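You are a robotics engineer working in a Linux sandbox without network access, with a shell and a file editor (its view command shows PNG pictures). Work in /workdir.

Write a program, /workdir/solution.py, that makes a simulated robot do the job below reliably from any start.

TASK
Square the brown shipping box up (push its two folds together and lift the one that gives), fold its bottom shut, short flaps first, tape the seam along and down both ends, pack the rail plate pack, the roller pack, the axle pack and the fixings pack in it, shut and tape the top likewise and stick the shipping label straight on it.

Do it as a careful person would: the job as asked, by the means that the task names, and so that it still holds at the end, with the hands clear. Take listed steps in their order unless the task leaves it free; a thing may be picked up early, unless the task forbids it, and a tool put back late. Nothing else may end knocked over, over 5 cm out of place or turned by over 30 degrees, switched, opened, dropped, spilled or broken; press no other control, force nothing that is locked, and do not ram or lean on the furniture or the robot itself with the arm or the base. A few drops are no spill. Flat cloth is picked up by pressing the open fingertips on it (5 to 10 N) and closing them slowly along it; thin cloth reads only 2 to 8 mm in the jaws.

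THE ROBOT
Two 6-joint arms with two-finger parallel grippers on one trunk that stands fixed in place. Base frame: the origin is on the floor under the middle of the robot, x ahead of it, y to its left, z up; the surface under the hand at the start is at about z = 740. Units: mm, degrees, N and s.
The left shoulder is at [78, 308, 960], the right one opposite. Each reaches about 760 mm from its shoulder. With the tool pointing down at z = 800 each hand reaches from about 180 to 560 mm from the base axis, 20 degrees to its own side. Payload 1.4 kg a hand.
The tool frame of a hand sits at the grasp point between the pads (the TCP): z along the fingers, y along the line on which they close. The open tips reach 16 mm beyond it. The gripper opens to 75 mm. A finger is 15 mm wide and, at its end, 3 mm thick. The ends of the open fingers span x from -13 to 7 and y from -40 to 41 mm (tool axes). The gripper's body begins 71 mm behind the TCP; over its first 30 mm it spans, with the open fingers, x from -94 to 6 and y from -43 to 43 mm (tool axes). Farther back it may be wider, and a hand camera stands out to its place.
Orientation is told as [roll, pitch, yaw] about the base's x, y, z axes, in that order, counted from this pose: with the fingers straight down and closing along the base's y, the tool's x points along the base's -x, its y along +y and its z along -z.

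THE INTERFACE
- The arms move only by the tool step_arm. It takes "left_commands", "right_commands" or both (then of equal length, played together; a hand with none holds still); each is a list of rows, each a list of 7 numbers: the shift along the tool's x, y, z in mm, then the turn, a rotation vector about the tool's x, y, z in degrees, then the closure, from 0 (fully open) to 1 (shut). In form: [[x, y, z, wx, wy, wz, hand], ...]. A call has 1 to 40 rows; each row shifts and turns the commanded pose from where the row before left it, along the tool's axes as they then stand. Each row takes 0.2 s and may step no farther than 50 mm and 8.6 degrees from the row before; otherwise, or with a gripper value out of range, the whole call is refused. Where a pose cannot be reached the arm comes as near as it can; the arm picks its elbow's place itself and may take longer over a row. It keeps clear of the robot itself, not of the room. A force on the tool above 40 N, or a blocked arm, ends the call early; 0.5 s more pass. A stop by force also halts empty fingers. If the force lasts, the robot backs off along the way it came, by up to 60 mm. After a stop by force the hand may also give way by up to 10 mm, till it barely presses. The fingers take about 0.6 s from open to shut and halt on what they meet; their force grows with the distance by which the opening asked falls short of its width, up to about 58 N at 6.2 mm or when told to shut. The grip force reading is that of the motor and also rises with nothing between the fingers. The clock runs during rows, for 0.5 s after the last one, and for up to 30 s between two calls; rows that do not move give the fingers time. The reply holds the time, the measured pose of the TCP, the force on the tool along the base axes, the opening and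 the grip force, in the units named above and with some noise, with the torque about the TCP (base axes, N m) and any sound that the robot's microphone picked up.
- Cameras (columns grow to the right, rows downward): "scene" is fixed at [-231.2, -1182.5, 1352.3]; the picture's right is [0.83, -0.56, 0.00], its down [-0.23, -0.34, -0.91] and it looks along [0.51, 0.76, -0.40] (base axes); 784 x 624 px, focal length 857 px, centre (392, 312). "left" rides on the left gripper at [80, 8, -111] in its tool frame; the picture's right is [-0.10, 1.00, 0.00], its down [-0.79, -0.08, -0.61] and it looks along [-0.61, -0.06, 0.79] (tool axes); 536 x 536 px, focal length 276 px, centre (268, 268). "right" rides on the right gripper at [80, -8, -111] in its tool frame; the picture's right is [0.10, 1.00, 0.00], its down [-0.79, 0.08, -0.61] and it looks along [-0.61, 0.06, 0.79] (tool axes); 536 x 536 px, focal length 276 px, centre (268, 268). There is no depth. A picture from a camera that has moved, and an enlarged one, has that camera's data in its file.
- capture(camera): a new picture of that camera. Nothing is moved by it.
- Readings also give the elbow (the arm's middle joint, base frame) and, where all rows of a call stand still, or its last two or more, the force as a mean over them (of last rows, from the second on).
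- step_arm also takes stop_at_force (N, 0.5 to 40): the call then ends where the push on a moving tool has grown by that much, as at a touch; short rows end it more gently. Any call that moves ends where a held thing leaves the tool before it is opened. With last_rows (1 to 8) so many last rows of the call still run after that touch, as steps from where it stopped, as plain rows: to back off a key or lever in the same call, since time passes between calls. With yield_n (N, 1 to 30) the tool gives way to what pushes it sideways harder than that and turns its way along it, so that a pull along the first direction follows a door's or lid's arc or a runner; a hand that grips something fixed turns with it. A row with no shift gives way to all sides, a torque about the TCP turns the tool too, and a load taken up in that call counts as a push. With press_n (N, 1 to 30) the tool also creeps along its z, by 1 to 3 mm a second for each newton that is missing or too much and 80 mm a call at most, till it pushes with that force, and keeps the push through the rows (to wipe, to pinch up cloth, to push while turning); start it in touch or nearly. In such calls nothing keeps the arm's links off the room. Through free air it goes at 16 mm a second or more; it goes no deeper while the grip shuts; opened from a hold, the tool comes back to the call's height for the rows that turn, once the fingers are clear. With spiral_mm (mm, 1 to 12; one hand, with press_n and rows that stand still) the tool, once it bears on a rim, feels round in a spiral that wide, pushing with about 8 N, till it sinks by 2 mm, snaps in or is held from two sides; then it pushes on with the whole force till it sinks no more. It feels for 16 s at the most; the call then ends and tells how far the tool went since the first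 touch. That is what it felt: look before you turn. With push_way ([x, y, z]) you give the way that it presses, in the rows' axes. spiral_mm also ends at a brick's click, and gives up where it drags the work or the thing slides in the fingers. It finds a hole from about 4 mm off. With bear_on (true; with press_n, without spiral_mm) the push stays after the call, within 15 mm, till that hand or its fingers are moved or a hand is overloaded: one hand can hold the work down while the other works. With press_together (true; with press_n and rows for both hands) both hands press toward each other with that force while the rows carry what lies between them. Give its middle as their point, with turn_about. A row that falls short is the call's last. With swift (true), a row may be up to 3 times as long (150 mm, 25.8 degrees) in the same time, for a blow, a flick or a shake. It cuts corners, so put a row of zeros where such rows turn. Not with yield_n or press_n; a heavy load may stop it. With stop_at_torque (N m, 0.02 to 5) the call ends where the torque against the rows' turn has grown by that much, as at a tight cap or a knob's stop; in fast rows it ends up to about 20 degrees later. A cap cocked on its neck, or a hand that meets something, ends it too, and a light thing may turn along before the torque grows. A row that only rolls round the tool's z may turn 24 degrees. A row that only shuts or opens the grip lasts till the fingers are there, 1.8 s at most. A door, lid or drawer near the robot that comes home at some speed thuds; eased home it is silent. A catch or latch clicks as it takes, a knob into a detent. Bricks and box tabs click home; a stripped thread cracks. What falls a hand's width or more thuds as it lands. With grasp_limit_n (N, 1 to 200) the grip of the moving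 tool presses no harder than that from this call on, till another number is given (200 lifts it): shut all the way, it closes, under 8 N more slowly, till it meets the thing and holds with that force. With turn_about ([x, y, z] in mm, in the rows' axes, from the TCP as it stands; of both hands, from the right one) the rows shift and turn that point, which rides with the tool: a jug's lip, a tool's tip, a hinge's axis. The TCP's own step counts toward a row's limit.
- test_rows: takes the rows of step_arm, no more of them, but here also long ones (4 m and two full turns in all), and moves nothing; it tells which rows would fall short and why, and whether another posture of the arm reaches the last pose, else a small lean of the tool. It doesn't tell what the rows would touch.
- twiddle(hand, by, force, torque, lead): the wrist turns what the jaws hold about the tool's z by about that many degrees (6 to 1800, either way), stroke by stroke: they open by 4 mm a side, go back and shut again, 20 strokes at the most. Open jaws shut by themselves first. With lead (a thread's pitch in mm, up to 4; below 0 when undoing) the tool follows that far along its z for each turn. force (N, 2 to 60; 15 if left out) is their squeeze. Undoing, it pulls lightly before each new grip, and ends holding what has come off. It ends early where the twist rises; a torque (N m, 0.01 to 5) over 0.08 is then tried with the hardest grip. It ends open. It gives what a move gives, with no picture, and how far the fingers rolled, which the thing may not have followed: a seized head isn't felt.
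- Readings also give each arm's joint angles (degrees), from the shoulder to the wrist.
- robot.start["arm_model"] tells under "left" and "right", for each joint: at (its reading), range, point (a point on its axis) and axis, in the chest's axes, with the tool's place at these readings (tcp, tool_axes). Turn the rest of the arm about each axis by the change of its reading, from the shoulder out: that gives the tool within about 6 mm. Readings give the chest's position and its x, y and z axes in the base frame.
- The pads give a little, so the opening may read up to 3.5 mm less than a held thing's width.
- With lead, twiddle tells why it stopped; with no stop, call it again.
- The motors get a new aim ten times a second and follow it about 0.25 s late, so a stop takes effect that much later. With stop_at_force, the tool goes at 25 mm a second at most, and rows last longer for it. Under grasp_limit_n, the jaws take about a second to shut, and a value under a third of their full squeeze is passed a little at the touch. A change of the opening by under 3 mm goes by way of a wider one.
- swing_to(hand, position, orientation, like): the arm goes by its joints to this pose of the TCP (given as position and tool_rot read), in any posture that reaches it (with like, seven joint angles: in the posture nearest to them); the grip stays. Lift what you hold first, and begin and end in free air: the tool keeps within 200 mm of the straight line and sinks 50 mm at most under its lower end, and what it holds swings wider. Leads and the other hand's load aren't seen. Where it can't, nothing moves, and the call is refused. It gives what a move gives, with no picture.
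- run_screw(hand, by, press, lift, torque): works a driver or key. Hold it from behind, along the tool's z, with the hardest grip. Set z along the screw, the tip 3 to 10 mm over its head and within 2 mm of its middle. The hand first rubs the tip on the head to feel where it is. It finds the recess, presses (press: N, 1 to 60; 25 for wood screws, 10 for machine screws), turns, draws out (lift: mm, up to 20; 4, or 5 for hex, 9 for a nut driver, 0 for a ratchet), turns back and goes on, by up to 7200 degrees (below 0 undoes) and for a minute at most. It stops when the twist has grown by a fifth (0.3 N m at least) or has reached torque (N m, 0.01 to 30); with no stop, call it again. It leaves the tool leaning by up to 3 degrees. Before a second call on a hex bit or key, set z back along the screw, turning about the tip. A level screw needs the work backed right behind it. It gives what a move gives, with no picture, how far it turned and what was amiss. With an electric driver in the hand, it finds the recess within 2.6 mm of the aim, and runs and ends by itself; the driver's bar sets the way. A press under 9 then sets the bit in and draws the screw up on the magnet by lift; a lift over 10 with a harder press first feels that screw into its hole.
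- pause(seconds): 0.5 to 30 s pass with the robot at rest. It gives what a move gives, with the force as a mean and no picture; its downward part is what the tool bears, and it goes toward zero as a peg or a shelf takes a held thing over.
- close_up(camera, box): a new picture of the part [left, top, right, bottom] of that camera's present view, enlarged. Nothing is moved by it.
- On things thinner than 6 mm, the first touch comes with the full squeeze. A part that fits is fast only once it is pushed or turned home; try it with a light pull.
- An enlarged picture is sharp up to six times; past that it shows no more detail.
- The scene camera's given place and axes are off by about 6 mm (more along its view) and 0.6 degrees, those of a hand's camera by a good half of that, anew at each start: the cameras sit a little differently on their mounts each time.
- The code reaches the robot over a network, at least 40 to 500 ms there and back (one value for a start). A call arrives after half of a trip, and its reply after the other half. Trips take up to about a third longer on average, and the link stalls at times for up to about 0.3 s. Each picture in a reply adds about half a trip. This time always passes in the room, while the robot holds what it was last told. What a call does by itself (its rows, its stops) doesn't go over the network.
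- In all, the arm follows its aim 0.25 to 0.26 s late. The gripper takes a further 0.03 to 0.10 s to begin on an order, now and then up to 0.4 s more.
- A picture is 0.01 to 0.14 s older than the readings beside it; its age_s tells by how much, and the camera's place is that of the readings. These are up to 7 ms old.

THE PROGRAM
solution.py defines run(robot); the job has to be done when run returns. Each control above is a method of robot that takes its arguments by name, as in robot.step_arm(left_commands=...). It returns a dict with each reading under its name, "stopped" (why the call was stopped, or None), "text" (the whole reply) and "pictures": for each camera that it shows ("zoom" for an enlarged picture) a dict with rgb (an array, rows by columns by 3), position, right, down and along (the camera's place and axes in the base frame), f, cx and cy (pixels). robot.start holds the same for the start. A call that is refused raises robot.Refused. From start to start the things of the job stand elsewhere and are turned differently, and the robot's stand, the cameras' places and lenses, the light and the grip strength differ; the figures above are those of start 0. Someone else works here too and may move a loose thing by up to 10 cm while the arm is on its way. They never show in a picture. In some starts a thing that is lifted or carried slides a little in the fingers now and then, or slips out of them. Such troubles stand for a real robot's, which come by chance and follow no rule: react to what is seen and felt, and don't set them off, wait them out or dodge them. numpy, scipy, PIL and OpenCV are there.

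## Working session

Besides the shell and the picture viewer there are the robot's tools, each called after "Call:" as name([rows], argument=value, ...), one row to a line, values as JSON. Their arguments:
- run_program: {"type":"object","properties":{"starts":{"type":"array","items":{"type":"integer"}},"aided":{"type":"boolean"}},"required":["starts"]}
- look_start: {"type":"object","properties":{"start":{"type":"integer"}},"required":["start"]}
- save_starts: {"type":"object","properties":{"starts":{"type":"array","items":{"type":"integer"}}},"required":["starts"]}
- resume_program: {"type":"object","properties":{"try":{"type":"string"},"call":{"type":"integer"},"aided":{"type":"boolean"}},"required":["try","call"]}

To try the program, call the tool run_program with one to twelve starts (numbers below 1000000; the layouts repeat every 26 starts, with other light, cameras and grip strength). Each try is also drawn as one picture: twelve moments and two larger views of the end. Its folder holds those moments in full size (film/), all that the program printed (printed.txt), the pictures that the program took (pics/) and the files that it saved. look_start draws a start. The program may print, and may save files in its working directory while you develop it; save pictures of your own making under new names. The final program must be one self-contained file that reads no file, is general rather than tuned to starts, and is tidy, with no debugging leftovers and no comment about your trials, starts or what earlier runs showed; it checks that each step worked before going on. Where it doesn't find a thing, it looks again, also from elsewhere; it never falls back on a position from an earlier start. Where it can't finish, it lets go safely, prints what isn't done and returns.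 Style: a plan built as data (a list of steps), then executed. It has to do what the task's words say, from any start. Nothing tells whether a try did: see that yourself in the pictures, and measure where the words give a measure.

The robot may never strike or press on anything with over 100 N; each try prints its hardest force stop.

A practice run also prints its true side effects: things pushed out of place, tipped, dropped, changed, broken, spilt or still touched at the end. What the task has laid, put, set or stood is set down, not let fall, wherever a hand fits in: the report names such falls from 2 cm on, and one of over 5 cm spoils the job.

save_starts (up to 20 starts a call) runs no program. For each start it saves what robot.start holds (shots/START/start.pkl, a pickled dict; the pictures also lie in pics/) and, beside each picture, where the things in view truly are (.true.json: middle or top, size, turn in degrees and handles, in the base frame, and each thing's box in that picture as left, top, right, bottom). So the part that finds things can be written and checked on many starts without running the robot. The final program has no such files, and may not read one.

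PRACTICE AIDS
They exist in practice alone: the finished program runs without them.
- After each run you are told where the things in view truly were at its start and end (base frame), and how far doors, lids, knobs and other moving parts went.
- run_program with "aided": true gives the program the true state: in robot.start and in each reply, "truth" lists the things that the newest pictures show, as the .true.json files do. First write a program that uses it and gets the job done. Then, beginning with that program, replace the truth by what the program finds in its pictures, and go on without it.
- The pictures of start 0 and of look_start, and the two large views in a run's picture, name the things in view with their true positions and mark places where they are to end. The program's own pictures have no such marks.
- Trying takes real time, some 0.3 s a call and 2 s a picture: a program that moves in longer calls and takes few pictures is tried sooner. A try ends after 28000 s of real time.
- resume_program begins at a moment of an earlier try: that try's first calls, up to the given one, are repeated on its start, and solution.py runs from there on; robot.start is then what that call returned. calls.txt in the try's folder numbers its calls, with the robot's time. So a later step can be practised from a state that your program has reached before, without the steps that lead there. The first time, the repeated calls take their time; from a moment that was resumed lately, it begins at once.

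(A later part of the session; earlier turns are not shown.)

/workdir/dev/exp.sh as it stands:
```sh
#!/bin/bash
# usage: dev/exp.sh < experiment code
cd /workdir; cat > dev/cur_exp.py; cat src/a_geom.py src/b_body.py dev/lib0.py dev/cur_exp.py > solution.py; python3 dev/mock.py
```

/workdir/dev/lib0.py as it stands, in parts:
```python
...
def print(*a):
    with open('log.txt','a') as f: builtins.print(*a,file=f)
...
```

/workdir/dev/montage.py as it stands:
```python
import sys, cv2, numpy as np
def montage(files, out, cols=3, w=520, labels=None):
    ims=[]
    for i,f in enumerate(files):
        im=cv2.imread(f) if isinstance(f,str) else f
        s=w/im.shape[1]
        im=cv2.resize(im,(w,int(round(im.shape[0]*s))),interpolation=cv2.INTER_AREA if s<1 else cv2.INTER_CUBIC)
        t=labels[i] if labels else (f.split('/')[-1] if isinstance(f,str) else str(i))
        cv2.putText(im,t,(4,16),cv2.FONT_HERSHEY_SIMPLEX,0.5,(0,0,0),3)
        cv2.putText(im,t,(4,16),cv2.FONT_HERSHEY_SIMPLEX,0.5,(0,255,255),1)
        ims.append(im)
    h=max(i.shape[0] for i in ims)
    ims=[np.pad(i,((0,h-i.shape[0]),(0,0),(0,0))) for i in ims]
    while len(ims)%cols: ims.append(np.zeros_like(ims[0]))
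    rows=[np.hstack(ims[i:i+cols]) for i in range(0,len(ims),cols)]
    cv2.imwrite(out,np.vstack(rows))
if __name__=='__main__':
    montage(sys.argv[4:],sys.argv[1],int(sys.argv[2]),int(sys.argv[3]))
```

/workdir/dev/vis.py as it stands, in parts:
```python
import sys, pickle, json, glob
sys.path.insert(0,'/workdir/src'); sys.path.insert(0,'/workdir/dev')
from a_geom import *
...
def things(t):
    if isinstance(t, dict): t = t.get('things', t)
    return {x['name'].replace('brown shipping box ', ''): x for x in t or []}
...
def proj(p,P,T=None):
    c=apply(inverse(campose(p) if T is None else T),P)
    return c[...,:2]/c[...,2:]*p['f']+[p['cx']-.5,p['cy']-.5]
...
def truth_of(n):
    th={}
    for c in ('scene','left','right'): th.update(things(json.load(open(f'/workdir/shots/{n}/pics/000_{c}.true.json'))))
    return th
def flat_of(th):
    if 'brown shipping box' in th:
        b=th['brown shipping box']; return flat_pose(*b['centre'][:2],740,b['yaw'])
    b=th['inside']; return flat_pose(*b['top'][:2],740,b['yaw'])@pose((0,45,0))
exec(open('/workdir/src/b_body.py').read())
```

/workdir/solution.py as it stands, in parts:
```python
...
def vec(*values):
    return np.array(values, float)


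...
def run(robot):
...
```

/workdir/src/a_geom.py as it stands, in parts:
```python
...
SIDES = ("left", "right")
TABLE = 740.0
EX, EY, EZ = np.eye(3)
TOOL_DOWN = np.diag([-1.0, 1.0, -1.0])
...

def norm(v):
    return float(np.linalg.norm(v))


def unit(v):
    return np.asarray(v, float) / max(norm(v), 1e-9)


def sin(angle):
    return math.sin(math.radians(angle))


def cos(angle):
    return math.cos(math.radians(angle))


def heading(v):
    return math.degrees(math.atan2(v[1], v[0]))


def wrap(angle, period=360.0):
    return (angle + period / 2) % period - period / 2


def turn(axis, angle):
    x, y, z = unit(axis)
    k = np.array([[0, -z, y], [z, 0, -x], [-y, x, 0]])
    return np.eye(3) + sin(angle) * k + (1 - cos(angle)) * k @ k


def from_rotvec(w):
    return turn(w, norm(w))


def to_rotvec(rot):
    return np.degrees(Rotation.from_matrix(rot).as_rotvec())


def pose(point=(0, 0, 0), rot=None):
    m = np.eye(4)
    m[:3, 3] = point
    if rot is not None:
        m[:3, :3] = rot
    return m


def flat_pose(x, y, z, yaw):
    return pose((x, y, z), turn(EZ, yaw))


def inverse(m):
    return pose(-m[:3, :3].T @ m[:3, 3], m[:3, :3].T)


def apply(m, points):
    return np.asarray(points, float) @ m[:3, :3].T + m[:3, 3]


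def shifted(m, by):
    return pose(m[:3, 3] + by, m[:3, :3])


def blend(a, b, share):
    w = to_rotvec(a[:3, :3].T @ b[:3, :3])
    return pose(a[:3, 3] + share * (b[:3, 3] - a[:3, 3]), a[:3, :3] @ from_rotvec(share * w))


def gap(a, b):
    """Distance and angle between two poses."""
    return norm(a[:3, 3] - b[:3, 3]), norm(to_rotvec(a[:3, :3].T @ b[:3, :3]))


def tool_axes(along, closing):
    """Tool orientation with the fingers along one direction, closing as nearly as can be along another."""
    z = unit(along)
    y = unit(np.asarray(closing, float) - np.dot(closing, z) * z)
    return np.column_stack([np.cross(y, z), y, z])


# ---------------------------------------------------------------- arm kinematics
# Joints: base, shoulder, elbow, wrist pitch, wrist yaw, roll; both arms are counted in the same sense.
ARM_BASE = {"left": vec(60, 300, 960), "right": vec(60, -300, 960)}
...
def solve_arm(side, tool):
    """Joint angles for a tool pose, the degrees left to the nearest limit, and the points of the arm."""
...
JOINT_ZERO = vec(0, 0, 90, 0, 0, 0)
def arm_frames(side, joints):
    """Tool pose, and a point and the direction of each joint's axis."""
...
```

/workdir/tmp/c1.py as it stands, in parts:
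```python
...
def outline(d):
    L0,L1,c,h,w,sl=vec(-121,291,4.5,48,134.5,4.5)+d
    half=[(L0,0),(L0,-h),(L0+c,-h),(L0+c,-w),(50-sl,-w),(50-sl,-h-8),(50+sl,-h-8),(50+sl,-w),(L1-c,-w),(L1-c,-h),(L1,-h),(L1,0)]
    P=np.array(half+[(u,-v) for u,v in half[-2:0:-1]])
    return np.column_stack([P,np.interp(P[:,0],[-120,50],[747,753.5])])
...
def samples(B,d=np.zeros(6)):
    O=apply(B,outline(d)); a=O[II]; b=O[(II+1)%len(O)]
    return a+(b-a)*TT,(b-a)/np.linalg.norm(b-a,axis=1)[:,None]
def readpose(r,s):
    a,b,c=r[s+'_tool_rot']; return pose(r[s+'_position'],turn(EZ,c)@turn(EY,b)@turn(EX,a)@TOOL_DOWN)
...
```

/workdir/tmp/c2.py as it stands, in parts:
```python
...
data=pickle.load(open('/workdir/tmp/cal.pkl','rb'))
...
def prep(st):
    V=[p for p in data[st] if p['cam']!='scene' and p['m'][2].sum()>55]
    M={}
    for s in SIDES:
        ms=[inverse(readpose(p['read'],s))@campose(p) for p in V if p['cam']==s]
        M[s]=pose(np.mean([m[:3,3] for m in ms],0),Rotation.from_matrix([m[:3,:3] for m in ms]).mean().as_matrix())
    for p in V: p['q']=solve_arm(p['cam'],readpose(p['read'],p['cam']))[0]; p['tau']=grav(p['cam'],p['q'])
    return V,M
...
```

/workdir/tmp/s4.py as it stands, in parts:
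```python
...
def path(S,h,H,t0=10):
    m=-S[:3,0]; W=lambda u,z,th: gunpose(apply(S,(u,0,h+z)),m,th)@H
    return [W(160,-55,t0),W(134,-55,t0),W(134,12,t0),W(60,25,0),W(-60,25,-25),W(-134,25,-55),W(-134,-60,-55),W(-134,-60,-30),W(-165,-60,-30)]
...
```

```bash
cd /workdir && sed -i 's/vec(-121,291,4.5,48,134.5,4.5)+d/vec(-121,290,3.6,48,135.7,3)+d/' tmp/c1.py && cat > tmp/c3.py <<'E'
import sys; sys.path.insert(0,'/workdir/tmp')
from c2 import *
def delta(A,B): return np.r_[A[:3,3]-B[:3,3],to_rotvec(A[:3,:3]@B[:3,:3].T)]
def better_box(st):
    th=truth_of(st); B=flat_of(th); B[2,3]=0
    for p in data[st]: th.update(things(p['truth']))
    L={'brown shipping box':(0,0),'back wall':(169.8,0),'left wall':(-35.1,0),'right wall':(205,0),'back bottom flap':(169.8,-93.3),'back top flap':(169.8,93.3),'front bottom flap':(0,-93.3),'front top flap':(0,93.3),'left bottom flap':(-35.1,-89.8),'left top flap':(-35.1,89.8),'right bottom flap':(205,-89.8)}
    K=[k for k in L if k in th]; a=np.array([(*L[k],0) for k in K]); b=np.array([th[k]['centre'][:2] for k in K])
    r=least_squares(lambda x:(apply(B@flat_pose(x[0],x[1],0,x[2]),a)[:,:2]-b).ravel(),np.zeros(3)); x=r.x; print(st,'box',x,abs(r.fun).max())
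    return B@flat_pose(x[0],x[1],0,x[2])
out={}
for st in (2,12,15):
    allv=[p for p in data[st] if p['cam']!='scene']; prev={}
    for p in allv:
        q=solve_arm(p['cam'],readpose(p['read'],p['cam']))[0]; p['dir']=np.tanh((q-prev.get(p['cam'],q))/2); prev[p['cam']]=q
    V,M=prep(st); B=better_box(st); pts,tan=samples(B); out[st]=(M,B,[])
    for p in V:
        T0=p['T']; T=lambda x: pose(T0[:3,3]+x[:3],from_rotvec(x[3:])@T0[:3,:3]); tgt,n,ok=p['m']
        r=least_squares(lambda x:((proj(p,pts,T(x))-tgt)*n).sum(1)[ok],np.zeros(6),loss='cauchy',f_scale=.5)
        out[st][2].append(dict(cam=p['cam'],q=p['q'],tau=p['tau'],dir=p['dir'],T=T(r.x),C=np.linalg.inv(r.jac.T@r.jac+1e-4*np.eye(6))))
pickle.dump(out,open('/workdir/tmp/cal2.pkl','wb'))
E
python3 tmp/c1.py >/dev/null; python3 tmp/c3.py; cat > tmp/c4.py <<'E'
import sys; sys.path.insert(0,'/workdir/dev')
from vis import *
D=pickle.load(open('/workdir/tmp/cal2.pkl','rb'))
def delta(A,B): return np.r_[A[:3,3]-B[:3,3],to_rotvec(A[:3,:3]@B[:3,:3].T)]
sig={'off':[1,1,1,2.5,2.5,2.5],'mount':[2,2,3,.3,.3,.3],'flex':[1e-3,.3,.3,2,2,2],'lash':[1e-3]+[.6]*5,'dir':[.4]*6,'scale':[.02]*6,'base':[3,3,3,.5,.5,.5],'tool':[3,3,3,2,2,2],'s':[1]*6,'c':[1]*6}
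def model(p,d,M):
    z=np.zeros(6); G=lambda k: d.get(k,z); Q=lambda k: pose(G(k)[:3],from_rotvec(G(k)[3:]))
    q=p['q']+G('off')+G('flex')*p['tau']+G('lash')*np.tanh(p['tau']/.03)+G('dir')*p['dir']+G('scale')*(p['q']-JOINT_ZERO)+G('s')*np.sin(np.radians(p['q']))+G('c')*np.cos(np.radians(p['q']))
    b=pose(ARM_BASE[p['cam']])
    return b@Q('base')@inverse(b)@arm_frames(p['cam'],q)[0]@Q('tool')@M[p['cam']]@Q('mount')
def solve(st,s,use,verbose=False):
    M,B,V=D[st]; V=[p for p in V if p['cam']==s]; S=np.array([sig[k] for k in use],float).ravel()
    W=[np.linalg.cholesky(np.linalg.inv(p['C']+np.diag([.5]*3+[.05]*3)**2)).T for p in V]
    f=lambda x: np.concatenate([w@delta(model(p,dict(zip(use,x.reshape(-1,6))),M),p['T']) for p,w in zip(V,W)]+[x/S])
    r=least_squares(f,np.zeros(len(S)),max_nfev=4,method='trf',x_scale=S*10)
    if verbose: print(st,s[0],*[k+str(v) for k,v in zip(use,r.x.reshape(-1,6))])
    return np.sqrt(2*r.cost/(6*len(V)-len(S)*.7))
if __name__=='__main__':
  sets=[(2,'left'),(12,'left'),(12,'right'),(15,'left'),(15,'right')]
  for ex in ([],['flex'],['lash'],['dir'],['scale'],['base'],['tool'],['s','c'],['flex','dir'],['flex','dir','lash'],['flex','dir','base','tool']):
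    print(ex,np.array([solve(*k,['off','mount']+ex) for k in sets]))
  for k in sets: solve(*k,['off','mount','flex','dir'],True)
E
time python3 tmp/c4.py
```

```text
2 box [0.4  0.16 0.15] 0.6842148764225158
12 box [-0.17  0.34 -0.15] 0.8618252679409579
15 box [ 0.09 -0.51 -0.44] 1.1041592058973038
[] [3.19 2.57 2.01 2.48 3.45]
['flex'] [3.12 2.55 1.92 2.31 2.02]
['lash'] [3.15 2.44 1.97 2.28 2.71]
['dir'] [2.75 2.34 1.89 2.3  3.15]
['scale'] [2.99 2.33 1.89 2.33 1.93]
['base'] [1.59 1.72 1.41 1.93 1.79]
['tool'] [3.24 2.61 2.03 2.52 3.48]
['s', 'c'] [2.79 2.22 1.84 2.18 1.88]
['flex', 'dir'] [2.72 2.27 1.86 2.18 1.98]
['flex', 'dir', 'lash'] [2.67 2.15 1.81 2.02 1.91]
['flex', 'dir', 'base', 'tool'] [1.27 1.41 1.16 1.7  1.36]
2 l off[-0.09  1.54 -2.65  2.42  2.32  2.26] mount[-0.68  0.08 -6.3  -0.19 -0.09  0.01] flex[-0.    0.01  0.23  0.32  0.11 -3.22] dir[-0.29 -0.01  0.11  0.03 -0.15 -0.  ]
12 l off[-0.28  1.14 -1.02  1.71  2.89 -0.65] mount[ 1.08  3.48 -2.38  0.2   0.36  0.2 ] flex[ 0.    0.05 -0.2   0.97  0.07 -0.25] dir[-0.18 -0.11  0.07  0.05 -0.06  0.02]
12 r off[ 0.52 -0.7   1.18 -1.95 -1.   -2.28] mount[ 0.14  1.61 -6.6  -0.5   0.05 -0.01] flex[-0.    0.05 -0.06 -0.05 -0.04 -1.57] dir[-0.1  -0.05 -0.05  0.05 -0.08  0.01]
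15 l off[-0.42  0.21 -1.73 -1.01  0.53  2.47] mount[-0.76  1.6  -1.62 -0.55  0.09  0.16] flex[-0.    0.04  0.36 -0.09 -0.57 -4.24] dir[-0.14 -0.08 -0.04  0.07  0.01 -0.04]
15 r off[-0.37 -2.89  1.75 -3.81  1.79 -2.01] mount[ -1.29   6.93 -10.44  -0.43  -0.32  -0.21] flex[-0.    0.21  0.15  0.08  1.05  6.78] dir[ 0.03 -0.14 -0.06  0.02  0.04  0.05]
real	0m19.740s
user	0m19.862s
sys	0m0.044s
```

```bash
cd /workdir && cat > tmp/c5.py <<'E'
import sys; sys.path.insert(0,'/workdir/tmp')
from c4 import *
np.set_printoptions(precision=1)
sig['base']=[6,6,6,1,1,1e-3]
sets=[(2,'left'),(12,'left'),(12,'right'),(15,'left'),(15,'right')]
for ex in ([],['flex'],['lash'],['scale'],['s','c']):
    print(ex,*['%.2f'%solve(*k,['off','mount','base','dir']+ex) for k in sets])
for k in sets+[(2,'right')]: solve(*k,['off','mount','base','flex','dir'],True)
E
python3 tmp/c5.py | sed 's/  */ /g'
```

```text
[] 1.30 1.44 1.19 1.73 1.61
['flex'] 1.20 1.35 1.14 1.66 1.32
['lash'] 1.27 1.30 1.20 1.61 1.44
['scale'] 1.19 1.29 1.13 1.68 1.28
['s', 'c'] 1.17 1.24 1.14 1.65 1.17
2 l off[-1. 0.3 0.4 1.8 2. 1.1] mount[-0.1 0.1 -8.6 -0.4 -0.2 -0.2] base[13.3 -1.6 1.6 0.4 -1.1 -0. ] flex[-0. 0. 0.1 0.1 0.9 1.8] dir[-0.2 -0. 0. 0. -0. -0.1]
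12 l off[-0.6 0.7 -0.1 0.5 2.5 -1.2] mount[ 0.8 2.1 -4. 0.1 0.2 0.1] base[ 7.5 -2.8 7.1 0.3 -0.8 -0. ] flex[ 0. 0. 0.2 -0.1 1.2 0.6] dir[-0.2 0. 0. 0. -0. 0. ]
12 r off[ 0. -0.1 0.2 -1.6 -1.1 -2.8] mount[ 0.7 -0.4 -4.1 -0.4 -0. -0.1] base[-4.3 3.5 0.1 0.5 -0.1 0. ] flex[ 0. 0. -0.1 0.4 0.1 -0.3] dir[-0.2 -0. -0. 0. -0.1 -0. ]
15 l off[-0.3 0.4 0.4 -2.1 0.2 2.3] mount[-0. 0.8 -1. -0.5 0. 0.1] base[ 0.3 -2.2 5.6 0.1 -0.9 -0. ] flex[-0. 0. 0.2 -0.1 0.9 -1.9] dir[-0.1 -0.1 -0.1 0. 0. -0. ]
15 r off[-0.6 -1.1 0.1 -3.5 1.6 -2.4] mount[-2.6 4.5 -4.1 -0.2 -0.3 -0.1] base[-11.2 0.6 -0.5 0.3 -0.5 -0. ] flex[0. 0.1 0.1 0.4 1.2 1.9] dir[-0.1 -0.1 -0.1 0. -0. 0. ]
2 r off[-0.6 -0.5 0.2 -7.3 0.7 1.1] mount[-2.3 0.2 0.1 -0.1 -0.3 -0.1] base[-22.8 -0.5 3.2 0. -0.1 -0. ] flex[ 0. 0. 0.2 -0.4 -0.2 1.4] dir[-0. -0.1 -0.2 -0.1 -0. -0.2]
```

```bash
cd /workdir && cat > tmp/c6.py <<'E'
import sys; sys.path.insert(0,'/workdir/tmp')
from c2 import *
import c4
np.set_printoptions(precision=2)
c4.sig['base']=[12,6,6,1,1,1e-3]
use=['off','mount','base','flex','dir']
def solve(st):
    M,B,V2=c4.D[st]; V,_=prep(st)
    for p,v in zip(V,V2): p['dir']=v['dir']
    S=np.r_[[2]*6,[1.,1.,2,2]*2,np.array([c4.sig[k] for k in use]*2,float).ravel()]
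    def res(x):
        pts,_=samples(B,x[:6]); out=[]
        for p in V:
            i=SIDES.index(p['cam']); T=c4.model(p,dict(zip(use,x[14:].reshape(2,-1,6)[i])),M); df,k1,du,dv=x[6+4*i:10+4*i]
            tgt,n,ok=p['m']; c=apply(inverse(T),pts[ok]); c=c[:,:2]/c[:,2:]; c=c*(1+df/100+k1/100*(c**2).sum(1))[:,None]*p['f']+(267.5+du,267.5+dv)
            out.append(((c-tgt[ok])*n[ok]).sum(1))
        return np.concatenate(out)
    x=np.zeros(len(S))
    for sc in (20,5,2,1,.6,.6,.6):
        r=res(x); J=np.column_stack([(res(x+1e-3*e)-r)/1e-3 for e in np.eye(len(x))]); w=1/(1+(r/sc)**2)
        H=J.T@(J*w[:,None])+np.diag(1/S**2); x-=np.linalg.solve(H,J.T@(w*r)+x/S**2)
    print(st,'med',np.median(abs(res(x))).round(2),'dims',x[:6],'lens',x[6:14])
    X=x[14:].reshape(2,-1,6)
    for i,s in enumerate(SIDES):
        print('  ',*[k+str(v.round(1)) for k,v in zip(use,X[i])])
        ims=np.array([p['rgb'][205:260,240:296].max(-1) for p in V if p['cam']==s]); m=np.percentile(ims,80,0)<100
        top=np.argmax(m.any(1)); print('    tip px',240+np.nonzero(m[top+3])[0].mean(),205+top-.5,'f',p['f'],M[s][:3,3],end=' ')
        for T in (M[s],M[s]@pose(X[i,1,:3],from_rotvec(X[i,1,3:]))):
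            c=apply(inverse(T),(7,0,16)); print(c[:2]/c[2]*p['f']+267.5,end=' ')
        print()
for st in (2,12,15): solve(st)
E
python3 tmp/c6.py | sed 's/  */ /g'
```

```text
2 med 0.33 dims [ 0.69 -2.59 0.46 -0.12 -0.28 -0.06] lens [ 0.36 -0.21 -0.05 -0.29 0.56 0.49 0.05 0.51]
 off[-1. 0.5 0.1 1.7 2.2 1.1] mount[ 0.5 0.3 -9.7 -0.4 -0.3 -0.2] base[13.9 -4.1 2.6 0.5 -1.1 -0. ] flex[0. 0. 0.1 0.1 0.5 2.9] dir[-0.1 -0. 0. 0. -0. 0. ]
 tip px 268.0 233.5 f 276.5 [ 80.46 7.72 -110.64] [266.24 231.11] [267.01 230.98] 
 off[-0.4 -0.1 1.2 -7.4 0.6 1.1] mount[-3.2 -0.7 3.4 -0.1 -0.4 -0.1] base[-26.4 -1.1 1.7 0.6 -1. -0. ] flex[ 0. 0.1 -0. -0.1 0.3 2.1] dir[-0.1 -0.2 -0.2 -0. -0.2 -0.1]
 tip px 275.0 235.5 f 276.5 [ 80.38 -8.05 -110.59] [269.07 231.23] [277.35 231.31] 
12 med 0.37 dims [ 0.12 -1. 0.04 -0.53 0.25 -0.17] lens [ 0.42 0.1 0.32 -0.81 -0.05 -0.18 -0. 1.37]
 off[-0.7 0.6 -0.5 0.7 2.5 -1.3] mount[ 0.9 1.8 -5.2 0.3 0.2 0.1] base[ 9.4 -3.5 6.7 0.2 -1. -0. ] flex[ 0. 0. 0.3 -0.1 1.8 2.6] dir[-0.1 0. 0. 0. 0. 0. ]
 tip px 263.0 232.5 f 276.5 [ 80.86 7.79 -111.15] [266.28 231.43] [263.79 230.66] 
 off[ 0.2 0.1 0. -1.7 -1.1 -2.7] mount[-0.3 -1.3 -2.5 -0.7 0.1 0. ] base[-6.1 2.6 1.4 0.5 -0.4 0. ] flex[ 0. 0. -0. 0.4 0.7 1.1] dir[-0.1 -0. -0. -0. -0. -0. ]
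 tip px 269.5 234.5 f 276.5 [ 80.46 -7.93 -110.28] [268.92 231.68] [269.08 231.51] 
15 med 0.36 dims [ 0.11 0.07 0.07 -0.44 0.33 -0.06] lens [ 0.13 0.15 -0.3 -0.76 0.39 0.47 0.5 0.03]
 off[-0.5 0.5 -0.3 -1.5 0.2 2.3] mount[ 0.2 -0.3 0.1 -0.4 -0. 0. ] base[ 0.9 0.1 6.3 0.3 -0.7 -0. ] flex[ 0. 0. 0.2 0.2 1. -0.2] dir[-0.1 -0. -0. 0. 0. -0. ]
 tip px 265.5 230.5 f 276.5 [ 80.15 8.01 -110.5 ] [265.58 230.99] [265.44 229.73] 
 off[-0.8 -1.1 -0.1 -3.4 1.5 -2.5] mount[-3.2 5.7 -6. -0.1 -0.2 0. ] base[-12.4 2.2 -0.9 0.2 -0.5 -0. ] flex[ 0. 0.1 0.2 0.3 1.1 -0.5] dir[-0.1 -0.1 -0.1 0. 0. -0.1]
 tip px 273.5 226.5 f 276.5 [ 80.62 -7.87 -110.59] [268.47 231.71] [275.01 222.11] 
```

```bash
cd /workdir
cat > tmp/e.py <<'E'
import sys; sys.path.insert(0,'/workdir')
import solution as S, numpy as np
from solution import *
import builtins; print=builtins.print
rng=np.random.default_rng(1); C=vec(473,-314,752)+(0,80,0)
L=samples('left',C,22,rng); R=samples('right',C,22,rng)
import glob
ps=[pickle.load(open(f,'rb')) for f in sorted(glob.glob('runs/031_start2/snap*.pkl'))]
for i,p in enumerate(ps[26:36]): print(p['read']['time'],solve_arm('right',R[i])[0],R[i][:3,3],p['read']['right_position'])
st=pickle.load(open('shots/2/start.pkl','rb')); print([j['range'] for j in st['arm_model']['right']['joints']] if 'joints' in st['arm_model']['right'] else st['arm_model']['right'])
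E
python3 tmp/e.py
```

```text
102.6 [ 48.9  31.  105.2  65.7 -45.6 -18. ] [ 329.2 -186.4  898.8] [328.7, -186.1, 899.1]
105.5 [ 43.8 -13.6 123.4  73.7 -36.4 -64.1] [ 279.1 -271.1 1007.4] [281.5, -270.5, 1007.4]
111.5 [ 15.8 -16.9 135.3  30.8   0.9  47.4] [ 324.  -189.   927.3] [324.9, -189.6, 926.9]
113.8 [ 23.  -39.8 152.4  48.2 -12.5 -54.8] [ 226.9 -306.4  899.6] [269.8, -241.5, 910.3]
116.6 [22.2  4.2 92.7 67.1 -3.8 -2.8] [ 355.5 -193.5 1010.7] [394.9, -336.3, 1033.8]
121.0 [ 13.6 -37.9 138.2  28.2   9.4  76.2] [ 319.7 -165.7 1031.6] [388.3, -303.1, 1071.8]
121.9 [ -7.4  15.2 112.2  60.7  14.4  91. ] [ 358.  -254.2  891.6] [389.4, -305.3, 1066.0]
126.3 [ 29.2 -10.6 110.2  69.4 -13.8  32.5] [ 271.5 -200.8  994.1] [312.9, -175.3, 1047.9]
130.8 [-15.3  17.5  88.4  58.   42.2  37.9] [ 449.4 -270.  1020.5] [314.7, -305.0, 1206.9]
135.2 [-19.8   5.   99.1  77.8  29.5 -70.6] [ 332.2 -349.4  982.8] [261.1, -344.0, 1077.0]
{'at': [30.32, 15.15, 0.0, 83.95, 81.5, 89.83, 29.88], 'range': [[-148.0, 173.0], [-88.0, 118.0], [0.0, 0.0], [2.0, 175.0], [-88.0, 88.0], [2.0, 178.0], [-118.0, 118.0]], 'point': [[60.0, -300.0, -40.9], [77.3, -289.9, 0.0], [77.3, -289.9, 0.0], [136.8, -255.0, 254.8], [353.8, -128.1, 275.3], [387.3, -108.6, 200.9], [352.8, -128.7, 166.0]], 'axis': [[0.0, 0.0, 1.0], [-0.5048, 0.8632, 0.0], [0.0, 0.0, 0.0], [-0.5048, 0.8632, 0.0], [-0.5048, 0.8632, 0.0], [-0.8632, -0.5048, 0.0106], [-0.0107, -0.0028, -0.9999]], 'slides': [False, False, False, False, False, False, False], 'tcp': [307.4, -129.4, 35.5], 'tool_axes': [[-0.9999, -0.0076, 0.0107], [-0.0076, 1.0, -0.0027], [-0.0107, -0.0028, -0.9999]]}
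```

```bash
cd /workdir && cp -r src src_old && python3 - <<'E'
s=open('src/a_geom.py').read()
i=s.index('# ---------------------------------------------------------------- arm kinematics')
head=s[:i]
head=head.replace('''def turn(axis, angle):
    x, y, z = unit(axis)
    k = np.array([[0, -z, y], [z, 0, -x], [-y, x, 0]])
    return np.eye(3) + sin(angle) * k + (1 - cos(angle)) * k @ k
''','''def turn(axis, angle):
    return from_rotvec(unit(axis) * angle)
''').replace('''    return turn(w, norm(w))
''','''    return cv2.Rodrigues(np.radians(np.asarray(w, float)))[0]
''').replace('''def norm(v):
    return float(np.linalg.norm(v))
''','''def norm(v):
    return math.hypot(*v)
''').replace('''def flat_pose(''','''def small_pose(six):
    return pose(six[:3], from_rotvec(six[3:]))


def flat_pose(''')
head=head.rstrip()+'''


def pointing(lean_x, lean_y, roll):
    """Tool pointing down and toward +x and +y by two angles; at roll 0 it closes along x with its camera toward -y."""
    along = unit((math.tan(math.radians(lean_x)), math.tan(math.radians(lean_y)), -1))
    return turn(along, -roll) @ tool_axes(along, -EX)


def ramp(value, at, gives):
    return float(np.interp(value, at, gives))


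'''
open('src/a_geom.py','w').write(head)
E
cat > src/b_body.py <<'E'
# ---------------------------------------------------------------- the arms
# Joints: base, shoulder, elbow, wrist pitch, wrist yaw, roll; both arms are counted in the same sense.

ARM_BASE = {"left": vec(60, 300, 960), "right": vec(60, -300, 960)}
SHOULDER_OUT, UPPER_ARM, FOREARM, FOREARM_RISE, WRIST_LINK = 20.0, 264.0, 245.0, 60.0, 74.0
WRIST_IN_TOOL = vec(-44.0, 0.0, -166.3)
TIP = vec(-1, 0, 16)
JOINT_LOW = vec(-148, -88, 2, -88, -88, -118)
JOINT_HIGH = vec(148, 118, 175, 88, 88, 118)
JOINT_ZERO = vec(0, 0, 90, 0, 0, 0)
ARM_CHAIN = [(vec(0, 0, 0), EZ), (vec(SHOULDER_OUT, 0, 0), EY), (vec(0, 0, UPPER_ARM), EY),
             (vec(FOREARM, 0, FOREARM_RISE), EY), (vec(WRIST_LINK, 0, 0), EZ), (vec(0, 0, 0), EX)]
TOOL_ON_WRIST = pose((166.3, 0, -44.0), np.array([[0, 0, 1.0], [0, 1, 0], [-1, 0, 0]]))
GIVE = np.degrees(1 / vec(80, 80, 80, 10, 10, 10))  # degrees per N m by which a joint trails its command
FLEX = vec(0, 0.03, 0.17, 0.15, 1.0, 1.5)  # degrees per N m by which a link bends, unseen by the readings

# An arm is a set of balls: x, y, z in the tool frame, and radius.
FINGER_BALLS = np.array([(3, 1, 13, 3), (-6, 1, 13, 3), (2, 2, -5, 5), (-22, 2, -5, 5), (0, 6, -25, 8),
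                         (-42, 5, -25, 8), (-3, 13, -46, 11), (-48, 13, -46, 11), (-86, 4, -46, 9)], float)
HAND_BALLS = np.array([(-44, 0, -90, 35), (-44, 0, -128, 33), (-44, 0, -166, 37), (-20, 35, -66, 16),
                       (-20, -35, -66, 16), (-68, 35, -66, 16), (-68, -35, -66, 16), (88, 0, -120, 19),
                       (55, 0, -110, 9), (20, 0, -100, 9)], float)
FINGER_COUNT = 2 * len(FINGER_BALLS)
HAND_COUNT = FINGER_COUNT + len(HAND_BALLS)


def solve_joints(tool):
    """Joint angles for a tool pose, given from the arm's base, and how far the arm is from full stretch."""
    wrist = apply(tool, WRIST_IN_TOOL)
    base = heading(wrist)
    plane = turn(EZ, base)
    along = plane.T @ tool[:3, 2]
    yaw = math.degrees(math.asin(min(1.0, max(-1.0, along[1]))))
    dip = wrap(heading((along[0], -along[2])) - 45) + 45
    out = math.hypot(wrist[0], wrist[1]) - SHOULDER_OUT - WRIST_LINK * cos(dip)
    up = wrist[2] + WRIST_LINK * sin(dip)
    span, fore = math.hypot(out, up), math.hypot(FOREARM, FOREARM_RISE)
    used = min(max(span, 20.0), UPPER_ARM + fore - 0.01)
    inner = math.degrees(math.acos((UPPER_ARM ** 2 + used ** 2 - fore ** 2) / (2 * UPPER_ARM * used)))
    shoulder = heading((up, out)) - inner
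    fore_dip = heading((FOREARM, FOREARM_RISE)) - heading(vec(out, up) - UPPER_ARM * vec(sin(shoulder), cos(shoulder)))
    roll_frame = (plane @ turn(EY, dip) @ turn(EZ, yaw)).T @ tool[:3, 1]
    joints = vec(base, shoulder, 90 + fore_dip - shoulder, dip - fore_dip, yaw, heading(roll_frame[1:]))
    return joints, UPPER_ARM + fore - span


def chain(base, joints):
    """Tool pose, and a point and the direction of each joint's axis."""
    m, points, axes = base, [], []
    for (offset, axis), angle in zip(ARM_CHAIN, joints - JOINT_ZERO):
        m = m @ pose(offset, from_rotvec(axis * angle))
        points.append(m[:3, 3])
        axes.append(m[:3, :3] @ axis)
    return m @ TOOL_ON_WRIST, np.array(points), np.array(axes)


def torques(points, axes, at, force):
    """Torque (N m) about each joint of a force that acts at a point."""
    return np.sum(np.cross(at - points, force) * axes, axis=1) / 1000


def sag(joints):
    """How far the links bend under their own weight."""
    tool, points, axes = chain(np.eye(4), joints)
    masses = [(6, 7, apply(tool, (-38, 0, -95))), (4, 4, points[4]), (3, 6.5, points[3]), (2, 11.5, points[2])]
    total = np.zeros(6)
    for count, weight, at in masses:
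        arm = at - points[:count]
        total[:count] += weight * (arm[:, 0] * axes[:count, 1] - arm[:, 1] * axes[:count, 0]) / 1000
    return FLEX * total


class Load:
    """What a hand holds: its weight, and its centre and balls in the tool frame."""

    def __init__(self, weight=0.0, centre=(0, 0, 0), balls=()):
        self.weight, self.centre, self.balls = weight, vec(*centre), np.array(balls, float).reshape(-1, 4)


class Arm:
    """One arm. Its errors are: six joint offsets, the shift and tilt of its base, and those of its camera."""

    def __init__(self, side):
        self.side, self.outward = side, -1.0 if side == "left" else 1.0
        self.opening, self.load = 75.0, Load()
        self.set_errors(np.zeros(18))

    def set_errors(self, errors):
        self.errors = errors
        self.base = pose(ARM_BASE[self.side]) @ small_pose(errors[6:12])

    def joints(self, tool):
        return solve_joints(inverse(self.base) @ tool)[0]

    def tool(self, joints):
        return chain(self.base, joints)[0]

    def true_pose(self, read):
        joints = solve_joints(shifted(read, -ARM_BASE[self.side]))[0] + self.errors[:6]
        return self.tool(joints + sag(joints))

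    def read_pose(self, true):
        joints = self.joints(true)
        return chain(pose(ARM_BASE[self.side]), joints - sag(joints) - self.errors[:6])[0]

    def pressing(self, tool, force, at=TIP):
        """The pose to ask for so that the soft arm, standing at the tool pose, exerts a force with one of its points."""
        joints = self.joints(tool)
        _, points, axes = chain(self.base, joints)
        return self.tool(joints + (GIVE + FLEX) * torques(points, axes, apply(tool, at), np.asarray(force, float)))

    def shape(self, tool, opening=None):
        """The balls of the arm (fingers, hand, links, load), and the room left to its limits and to itself."""
        joints, slack = solve_joints(inverse(self.base) @ tool)
        _, points, axes = chain(self.base, joints)
        shoulder, elbow, pitch, wrist = points[1:5]
        finger = FINGER_BALLS + (0, (self.opening if opening is None else opening) / 2, 0, 0)
        hand = np.vstack([np.stack([finger, finger * (1, -1, 1, 1)], axis=1).reshape(-1, 4), HAND_BALLS])
        bend = elbow + turn(axes[1], joints[1] + joints[2] - 90) @ EZ * FOREARM_RISE
        links = [(*(wrist + 72 * axes[4]), 42), (*pitch, 42)]
        links += [(*(pitch + share * (bend - pitch)), 34) for share in (0.25, 0.5, 0.75, 1.0)]
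        links += [(*(elbow + share * (shoulder - elbow)), radius)
                  for share, radius in ((0, 50), (0.3, 38), (0.55, 38), (0.8, 40), (1, 50))]
        balls = np.vstack([moved_balls(tool, hand), links, moved_balls(tool, self.load.balls)])
        carried = np.delete(balls, np.s_[HAND_COUNT:HAND_COUNT + len(links)], axis=0)
        read = joints - self.errors[:6]
        spare = min(np.min(read - JOINT_LOW), np.min(JOINT_HIGH - read), slack / 2, between(carried, np.array(links[-4:])) - 10)
        return balls, float(spare)


# ---------------------------------------------------------------- room
# Everything that is not an arm is a block: a pose and three half sizes.

def moved_balls(frame, balls):
    return np.column_stack([apply(frame, balls[:, :3]), balls[:, 3]])


def between(some, others):
    """Room between two sets of balls."""
    return float(np.min(np.linalg.norm(some[:, None, :3] - others[:, :3], axis=2) - some[:, 3:] - others[:, 3]))


def block(frame, low, high):
    low, high = vec(*low), vec(*high)
    return frame @ pose((low + high) / 2), (high - low) / 2


def clearances(balls, blocks):
    """Room between each ball and the nearest block; below zero inside one."""
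    if not blocks:
        return np.full(len(balls), 999.0)
    frames, halves = np.array([b[0] for b in blocks]), np.array([b[1] for b in blocks])
    beyond = np.abs((balls[None, :, :3] - frames[:, None, :3, 3]) @ frames[:, :3, :3]) - halves[:, None]
    return (np.linalg.norm(np.maximum(beyond, 0), axis=2) + np.minimum(beyond.max(axis=2), 0)).min(axis=0) - balls[:, 3]


TABLE_BLOCK = block(np.eye(4), (-300, -1500, 0), (1500, 1500, TABLE))
STAND_BLOCKS = [block(np.eye(4), (-400, -450, 0), (115, 450, 860)), block(np.eye(4), (-100, -70, 0), (70, 70, 1700))]


E
cat > src/c_rig.py <<'E'
# ---------------------------------------------------------------- moving

class Trouble(Exception):
    """A step did not go as it should."""


class Rig:
    """Moves the arms. Poses given to it and by it are true ones; it turns them into what the motors read."""

    def __init__(self, robot):
        self.robot, self.reply = robot, robot.pause(seconds=0.5)
        self.left, self.right = self.arms = Arm("left"), Arm("right")
        self.command, self.aim, self.squeeze = {}, {}, {}
        for arm in self.arms:
            arm.opening = self.width(arm)
            self.squeeze[arm] = self.reply[arm.side + "_finger_force"] > 8
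            self.take_over(arm)

    def other(self, arm):
        return self.right if arm is self.left else self.left

    def read(self, arm):
        roll, pitch, yaw = self.reply[arm.side + "_tool_rot"]
        return pose(self.reply[arm.side + "_position"], turn(EZ, yaw) @ turn(EY, pitch) @ turn(EX, roll) @ TOOL_DOWN)

    def at(self, arm):
        return arm.true_pose(self.read(arm))

    def tip(self, arm):
        return apply(self.at(arm), TIP)

    def force(self, arm):
        return vec(*self.reply[arm.side + "_wrist_force"])

    def width(self, arm):
        return self.reply[arm.side + "_width"]

    def take_over(self, arm):
        self.command[arm], self.aim[arm] = self.read(arm), self.at(arm)

    def wait(self, seconds):
        self.reply = self.robot.pause(seconds=seconds)

    def rows(self, arm, poses):
        """Rows that lead an arm through poses, and the last command."""
        before, rows = self.command[arm], []
        closure = 1.0 if self.squeeze[arm] else min(1.0, max(0.0, 1 - arm.opening / 75))
        for tool in poses:
            if arm.load.weight:
                tool = arm.pressing(tool, arm.load.weight * EZ, arm.load.centre)
            step = inverse(before) @ arm.read_pose(tool)
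            six = np.append(step[:3, 3], to_rotvec(step[:3, :3]))
            six /= max(1.0, norm(six[:3]) / 49.5, norm(six[3:]) / 8.5)
            rows.append([float(value) for value in six] + [closure])
            before = before @ small_pose(six)
        return rows, before

    def in_steps(self, paths, speed, spin):
        """The paths of the arms, cut into equally many rows."""
        paths = {arm: [self.aim[arm]] + (path if isinstance(path, list) else [path]) for arm, path in paths.items()}
        length = max(len(path) for path in paths.values())
        paths = {arm: path + path[-1:] * (length - len(path)) for arm, path in paths.items()}
        fine = {arm: [] for arm in paths}
        for i in range(1, length):
            gaps = np.max([gap(path[i - 1], path[i]) for path in paths.values()], axis=0)
            count = max(1, math.ceil(max(gaps / (0.2 * speed, 0.2 * spin))))
            for arm, path in paths.items():
                fine[arm] += [blend(path[i - 1], path[i], (k + 1) / count) for k in range(count)]
        return fine

    def move(self, paths, speed=100.0, spin=30.0, rest=0, **options):
        """Leads arms along straight lines through poses; paths maps each arm to a pose or a list of them."""
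        fine = {arm: path + path[-1:] * rest for arm, path in self.in_steps(paths, speed, spin).items()}
        for first in range(0, max(len(path) for path in fine.values()), 40):
            commands = {}
            for arm, path in fine.items():
                commands[arm.side + "_commands"], self.command[arm] = self.rows(arm, path[first:first + 40])
                self.aim[arm] = path[first:first + 40][-1]
            self.reply = self.robot.step_arm(**commands, **options)
            if self.reply["stopped"] or "out of reach" in self.reply["text"]:
                for arm in fine:
                    self.take_over(arm)
                raise Trouble(self.reply["stopped"] or "a pose was out of reach")

    def jaws(self, arm, opening, rest=2):
        arm.opening, self.squeeze[arm] = opening, False
        self.move({arm: self.aim[arm]}, rest=rest)

    def grip(self, arm, force):
        """Shuts the jaws on something and tells their width."""
        self.squeeze[arm] = True
        self.move({arm: self.aim[arm]}, rest=4, grasp_limit_n=force)
        arm.opening = self.width(arm)
        return arm.opening

    def settle(self, arm, goal):
        """Makes up for what a free hand trails by; returns that correction, to be put before later poses."""
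        trim = goal @ inverse(self.at(arm)) @ self.aim[arm] @ inverse(goal)
        if gap(trim @ goal, goal)[0] > 25:
            raise Trouble("a hand is held back by something")
        self.move({arm: trim @ goal}, speed=40, rest=1)
        return trim

    def room(self, arm, tool, blocks, others=None):
        """The least room that an arm has at a pose."""
        balls, spare = arm.shape(tool)
        room = min(4 * spare, clearances(balls, blocks).min())
        return room if others is None else min(room, between(balls, others) - 15)

    def route(self, arm, goal, blocks, margin=18.0):
        """Poses on a free way to a goal, or None."""
        others = self.other(arm).shape(self.at(self.other(arm)))[0]
        ends = [self.aim[arm], goal]
        need = min(margin, *(self.room(arm, end, blocks, others) - 1.5 for end in ends))

        def spread(a, b):
            return [a + (b - a) * share for share in np.linspace(0, 1, int(np.max(np.abs(b - a) * (3, 3, 3, 2, 2, 1)) / 7) + 2)[1:]]

        def free(a, b):
            points = spread(a, b)
            return all(self.room(arm, arm.tool(joints), blocks, others) >= need for joints in points[::-3] + points)

        trees = [[[arm.joints(end)]] for end in ends]
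        chance = np.random.default_rng(0)
        for attempt in range(-1, 240):
            side = attempt % 2
            way = trees[side][0]
            if attempt >= 0:
                way = trees[side][0 if attempt < 8 else chance.integers(len(trees[side]))]
                tool = arm.tool(way[-1])
                if attempt < 8:
                    step = arm.joints(shifted(tool, (60 * EZ, 130 * EZ, -70 * tool[:3, 2], 200 * EZ - 60 * EX)[attempt // 2]))
                else:
                    step = way[-1] + chance.uniform(0, 0.6) * (trees[1 - side][0][0] - way[-1]) + chance.normal(0, 18, 6) - (0, 10, 0, 0, 0, 0)
                if not free(way[-1], step):
                    continue
                way = way + [step]
                trees[side].append(way)
            for rest in sorted(trees[1 - side], key=lambda other: norm(other[-1] - way[-1]))[:3]:
                if free(way[-1], rest[-1]):
                    whole = rest + way[::-1] if side else way + rest[::-1]
                    return [arm.tool(joints) for a, b in zip(whole, whole[1:]) for joints in spread(a, b)]
        return None

    def travel(self, arm, goal, blocks, opening=None, speed=220.0):
        """Takes one arm through free air to a pose."""
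        if opening is not None:
            arm.opening, self.squeeze[arm] = opening, False
        way = self.route(arm, goal, blocks) or self.route(arm, goal, blocks, margin=6.0)
        if way is None:
            raise Trouble("there is no free way for the %s arm" % arm.side)
        self.move({arm: way}, speed=speed, spin=40, rest=1)


E
cat > dev/lib1.py <<'E'
import pickle, time, builtins, itertools
np.set_printoptions(precision=1, suppress=True, linewidth=170)
def print(*a):
    builtins.print(*a)
    with open('log.txt','a') as f: builtins.print(*a,file=f)
def print(*a):
    with open('log.txt','a') as f: builtins.print(*a,file=f)
I=lambda v: ','.join('%d' % round(x) for x in v)
def show(g,tag,*arms):
    pickle.dump({k:v for k,v in g.reply.items() if k!='pictures'}, open('last.pkl','wb'))
    for a in arms or g.arms: print('%.0f'%g.reply['time'],tag,a.side[0],'tip',I(g.tip(a)),'err',I(g.tip(a)-apply(g.aim[a],TIP)),'F',I(g.force(a)),'w%.0f'%g.width(a))
def snap(g,cam,box=None,tag=''):
    r = g.robot.capture(camera=cam) if box is None else g.robot.close_up(camera=cam, box=[int(v) for v in box])
    d = dict(next(iter(r['pictures'].values()))); g.n=getattr(g,'n',0)+1
    d['truth'] = g.truth = r.get('truth'); d['read'] = {k: v for k, v in g.reply.items() if k not in ('pictures', 'text', 'truth')}; d['cam'] = cam; d['tag'] = tag
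    pickle.dump(d, open(f'snap{g.n:03d}.pkl', 'wb')); return d
def zoom(g, point, size, tag=''):
    if not hasattr(g,'sc'): g.sc = g.robot.start['pictures'].get('scene') or snap(g,'scene')
    p = g.sc; c = np.array([p['right'], p['down'], p['along']]) @ (np.asarray(point) - p['position'])
    u, v = c[:2] / c[2] * p['f'] + [p['cx'], p['cy']]; h = size / 2 / c[2] * p['f']; w = h * 784 / 624
    return snap(g,'scene', [max(0,u - w), max(0,v - h), min(784,u + w), min(624,v + h)], tag)
def things(t):
    if isinstance(t, dict): t = t.get('things', t)
    return {x['name'].replace('brown shipping box ', ''): x for x in t or []}
KNOWN=('pack','label','flap','wall','inside','brown shipping box')
def state(g, tag='',watch=()):
    t = things(g.reply.get('truth'))
    ab = {'left':'L','right':'R','front':'F','back':'B','wall':'w','bottom':'b','top':'t','flap':''}
    s = ' '.join(''.join(ab[w] for w in k.split()) + '=%d' % v['now'] for k, v in sorted(t.items(), key=lambda kv: kv[0].split()[::-1]) if 'now' in v and all(w in ab for w in k.split()) and k not in('back wall','right wall'))
    b = t.get('brown shipping box')
    print('     >>', tag, s, (I(b['centre']), b['yaw'], b['tilt']) if b else '', *[(k[-8:], I(v['centre']), v.get('yaw'), v.get('tilt')) for k,v in t.items() if 'centre' in v and (k in watch or not any(w in k for w in KNOWN))])
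    return t
def tip(point, R, at=TIP): return pose(np.asarray(point, float) - R @ vec(*at), R)
CAL2={'left':vec(-1,.5,.1,1.7,2.2,1.1, 13.9,-4.1,2.6,.5,-1.1,0, .5,.3,-9.7,-.4,-.3,-.2),'right':vec(-.4,-.1,.4,-7.4,.6,1.1, -26.4,-1.1,1.7,.6,-.7,0, -3.2,-.7,3.4,-.1,-.4,-.1)}
def rig2(robot):
    g=Rig(robot)
    for a in g.arms: a.set_errors(CAL2[a.side]); g.take_over(a)
    return g
ROOM2=STAND_BLOCKS+[TABLE_BLOCK,block(flat_pose(680,170,740,-70),(-60,-85,0),(60,60,78)),block(np.eye(4),(720,-900,0),(900,900,1050)),block(np.eye(4),(260,130,0),(540,400,775))]
E
cat > dev/mock.py <<'E'
import sys, pickle, json, os
sys.path.insert(0,'/workdir')
import solution as S, numpy as np
from scipy.spatial.transform import Rotation
class Mock:
    class Refused(Exception): pass
    def __init__(s,n):
        s.start=pickle.load(open(f'/workdir/shots/{n}/start.pkl','rb'))
        th={}
        for c in ('scene','left','right'):
            for t in json.load(open(f'/workdir/shots/{n}/pics/000_{c}.true.json'))['things']: th[t['name']]=t
        s.start['truth']=list(th.values()); s.r=dict(s.start); s.n=0
        if os.environ.get('FROM'):
            s.r.update(pickle.load(open(os.environ['FROM'],'rb'))); s.start=dict(s.r)
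        s.r['text']=''; s.r['stopped']=None; s.T={}; s.A={k:S.Arm(k) for k in S.SIDES}
        for k in S.SIDES:
            r,p,y=s.r[k+'_tool_rot']; s.T[k]=S.pose(s.r[k+'_position'],S.turn(S.EZ,y)@S.turn(S.EY,p)@S.turn(S.EX,r)@S.TOOL_DOWN)
    def step_arm(s,left_commands=None,right_commands=None,**kw):
        s.n+=1; worst={}
        for i in range(len(left_commands or right_commands)):
            for k,rows in (('left',left_commands),('right',right_commands)):
                if rows: r=rows[i]; s.T[k]=s.T[k]@S.pose(r[:3],S.from_rotvec(r[3:6])); s.r[k+'_width']=75*(1-r[6])
            sh={k:s.A[k].shape(s.T[k],s.r[k+'_width']) for k in S.SIDES}
            for k,v in (('left',sh['left'][1]),('right',sh['right'][1]),('arms',S.between(sh['left'][0],sh['right'][0]))):
                if v<min(1,worst.get(k,(9,))[0]): worst[k]=(round(v),i,s.A[k].joints(s.T[k]).round() if k in s.A else '')
        if worst: S.print('!! call',s.n,worst)
        for k in S.SIDES:
            p=s.T[k][:3,3].copy(); p[2]+=max(0,740-S.apply(s.T[k],(-3,0,16))[2])
            s.r[k+'_position']=list(p); s.r[k+'_tool_rot']=list(Rotation.from_matrix(s.T[k][:3,:3]@S.TOOL_DOWN).as_euler('xyz',degrees=True))
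        return dict(s.r)
    def pause(s,**k): return dict(s.r)
    def capture(s,camera,**k): return dict(s.r,pictures={camera:s.start['pictures'][camera]})
    close_up=capture
os.makedirs('/tmp/mock',exist_ok=True); os.chdir('/tmp/mock'); open('log.txt','w').close()
import warnings; warnings.simplefilter('ignore')
try: S.run(Mock(int(os.environ.get('S',2))))
finally: print(''.join(l for l in open('log.txt') if '!!' in l or 'best' in l) or 'reach ok')
E
sed -i 's#cat src/a_geom.py src/b_body.py dev/lib0.py#cat src/[a-c]_*.py dev/lib1.py#' dev/exp.sh
sed -i "s#sys.path.insert(0,'/workdir/src');#sys.path.insert(0,'/workdir/src_old');#; s#/workdir/src/b_body.py#/workdir/src_old/b_body.py#" dev/vis.py
cat > tmp/c7.py <<'E'
import pickle,numpy as np
exec(open('/workdir/src/a_geom.py').read()+open('/workdir/src/b_body.py').read())
D=pickle.load(open('/workdir/tmp/cal2.pkl','rb'))
def delta(A,B): return np.r_[A[:3,3]-B[:3,3],to_rotvec(A[:3,:3]@B[:3,:3].T)]
S=vec(.7,.7,.7,3,3,3,15,6,6,.6,.7,1e-3,2.5,2.5,5,.35,.35,.25)
M,B,V=D[2]
for s in SIDES:
    a=Arm(s); W=[(p,np.linalg.cholesky(np.linalg.inv(p['C']+np.diag([1]*3+[.1]*3)**2)).T) for p in V if p['cam']==s]
    def f(x):
        a.set_errors(x); return np.concatenate([w@delta(a.true_pose(chain(pose(ARM_BASE[s]),p['q'])[0])@M[s]@small_pose(x[12:]),p['T']) for p,w in W]+[x/S])
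    r=least_squares(f,np.zeros(18),x_scale=S*10); print("'%s':vec(%s),"%(s,','.join('%.2f'%v for v in r.x)),end='')
E
python3 - <<'E'
import subprocess,re
o=subprocess.check_output(['python3','tmp/c7.py']).decode(); print(o)
s=open('dev/lib1.py').read(); s=re.sub(r"CAL2=\{.*\}\n","CAL2={"+o+"}\n",s); open('dev/lib1.py','w').write(s)
E
```

```text
'left':vec(-1.02,0.56,0.16,1.48,2.05,1.00,12.88,0.03,4.05,0.36,-1.12,-0.00,0.18,-0.61,-6.71,-0.37,-0.28,-0.11),'right':vec(-0.51,-0.40,0.18,-7.46,0.53,1.04,-23.76,-0.66,4.20,0.08,-0.36,-0.00,-2.26,-0.47,2.15,0.12,-0.24,-0.02),
```

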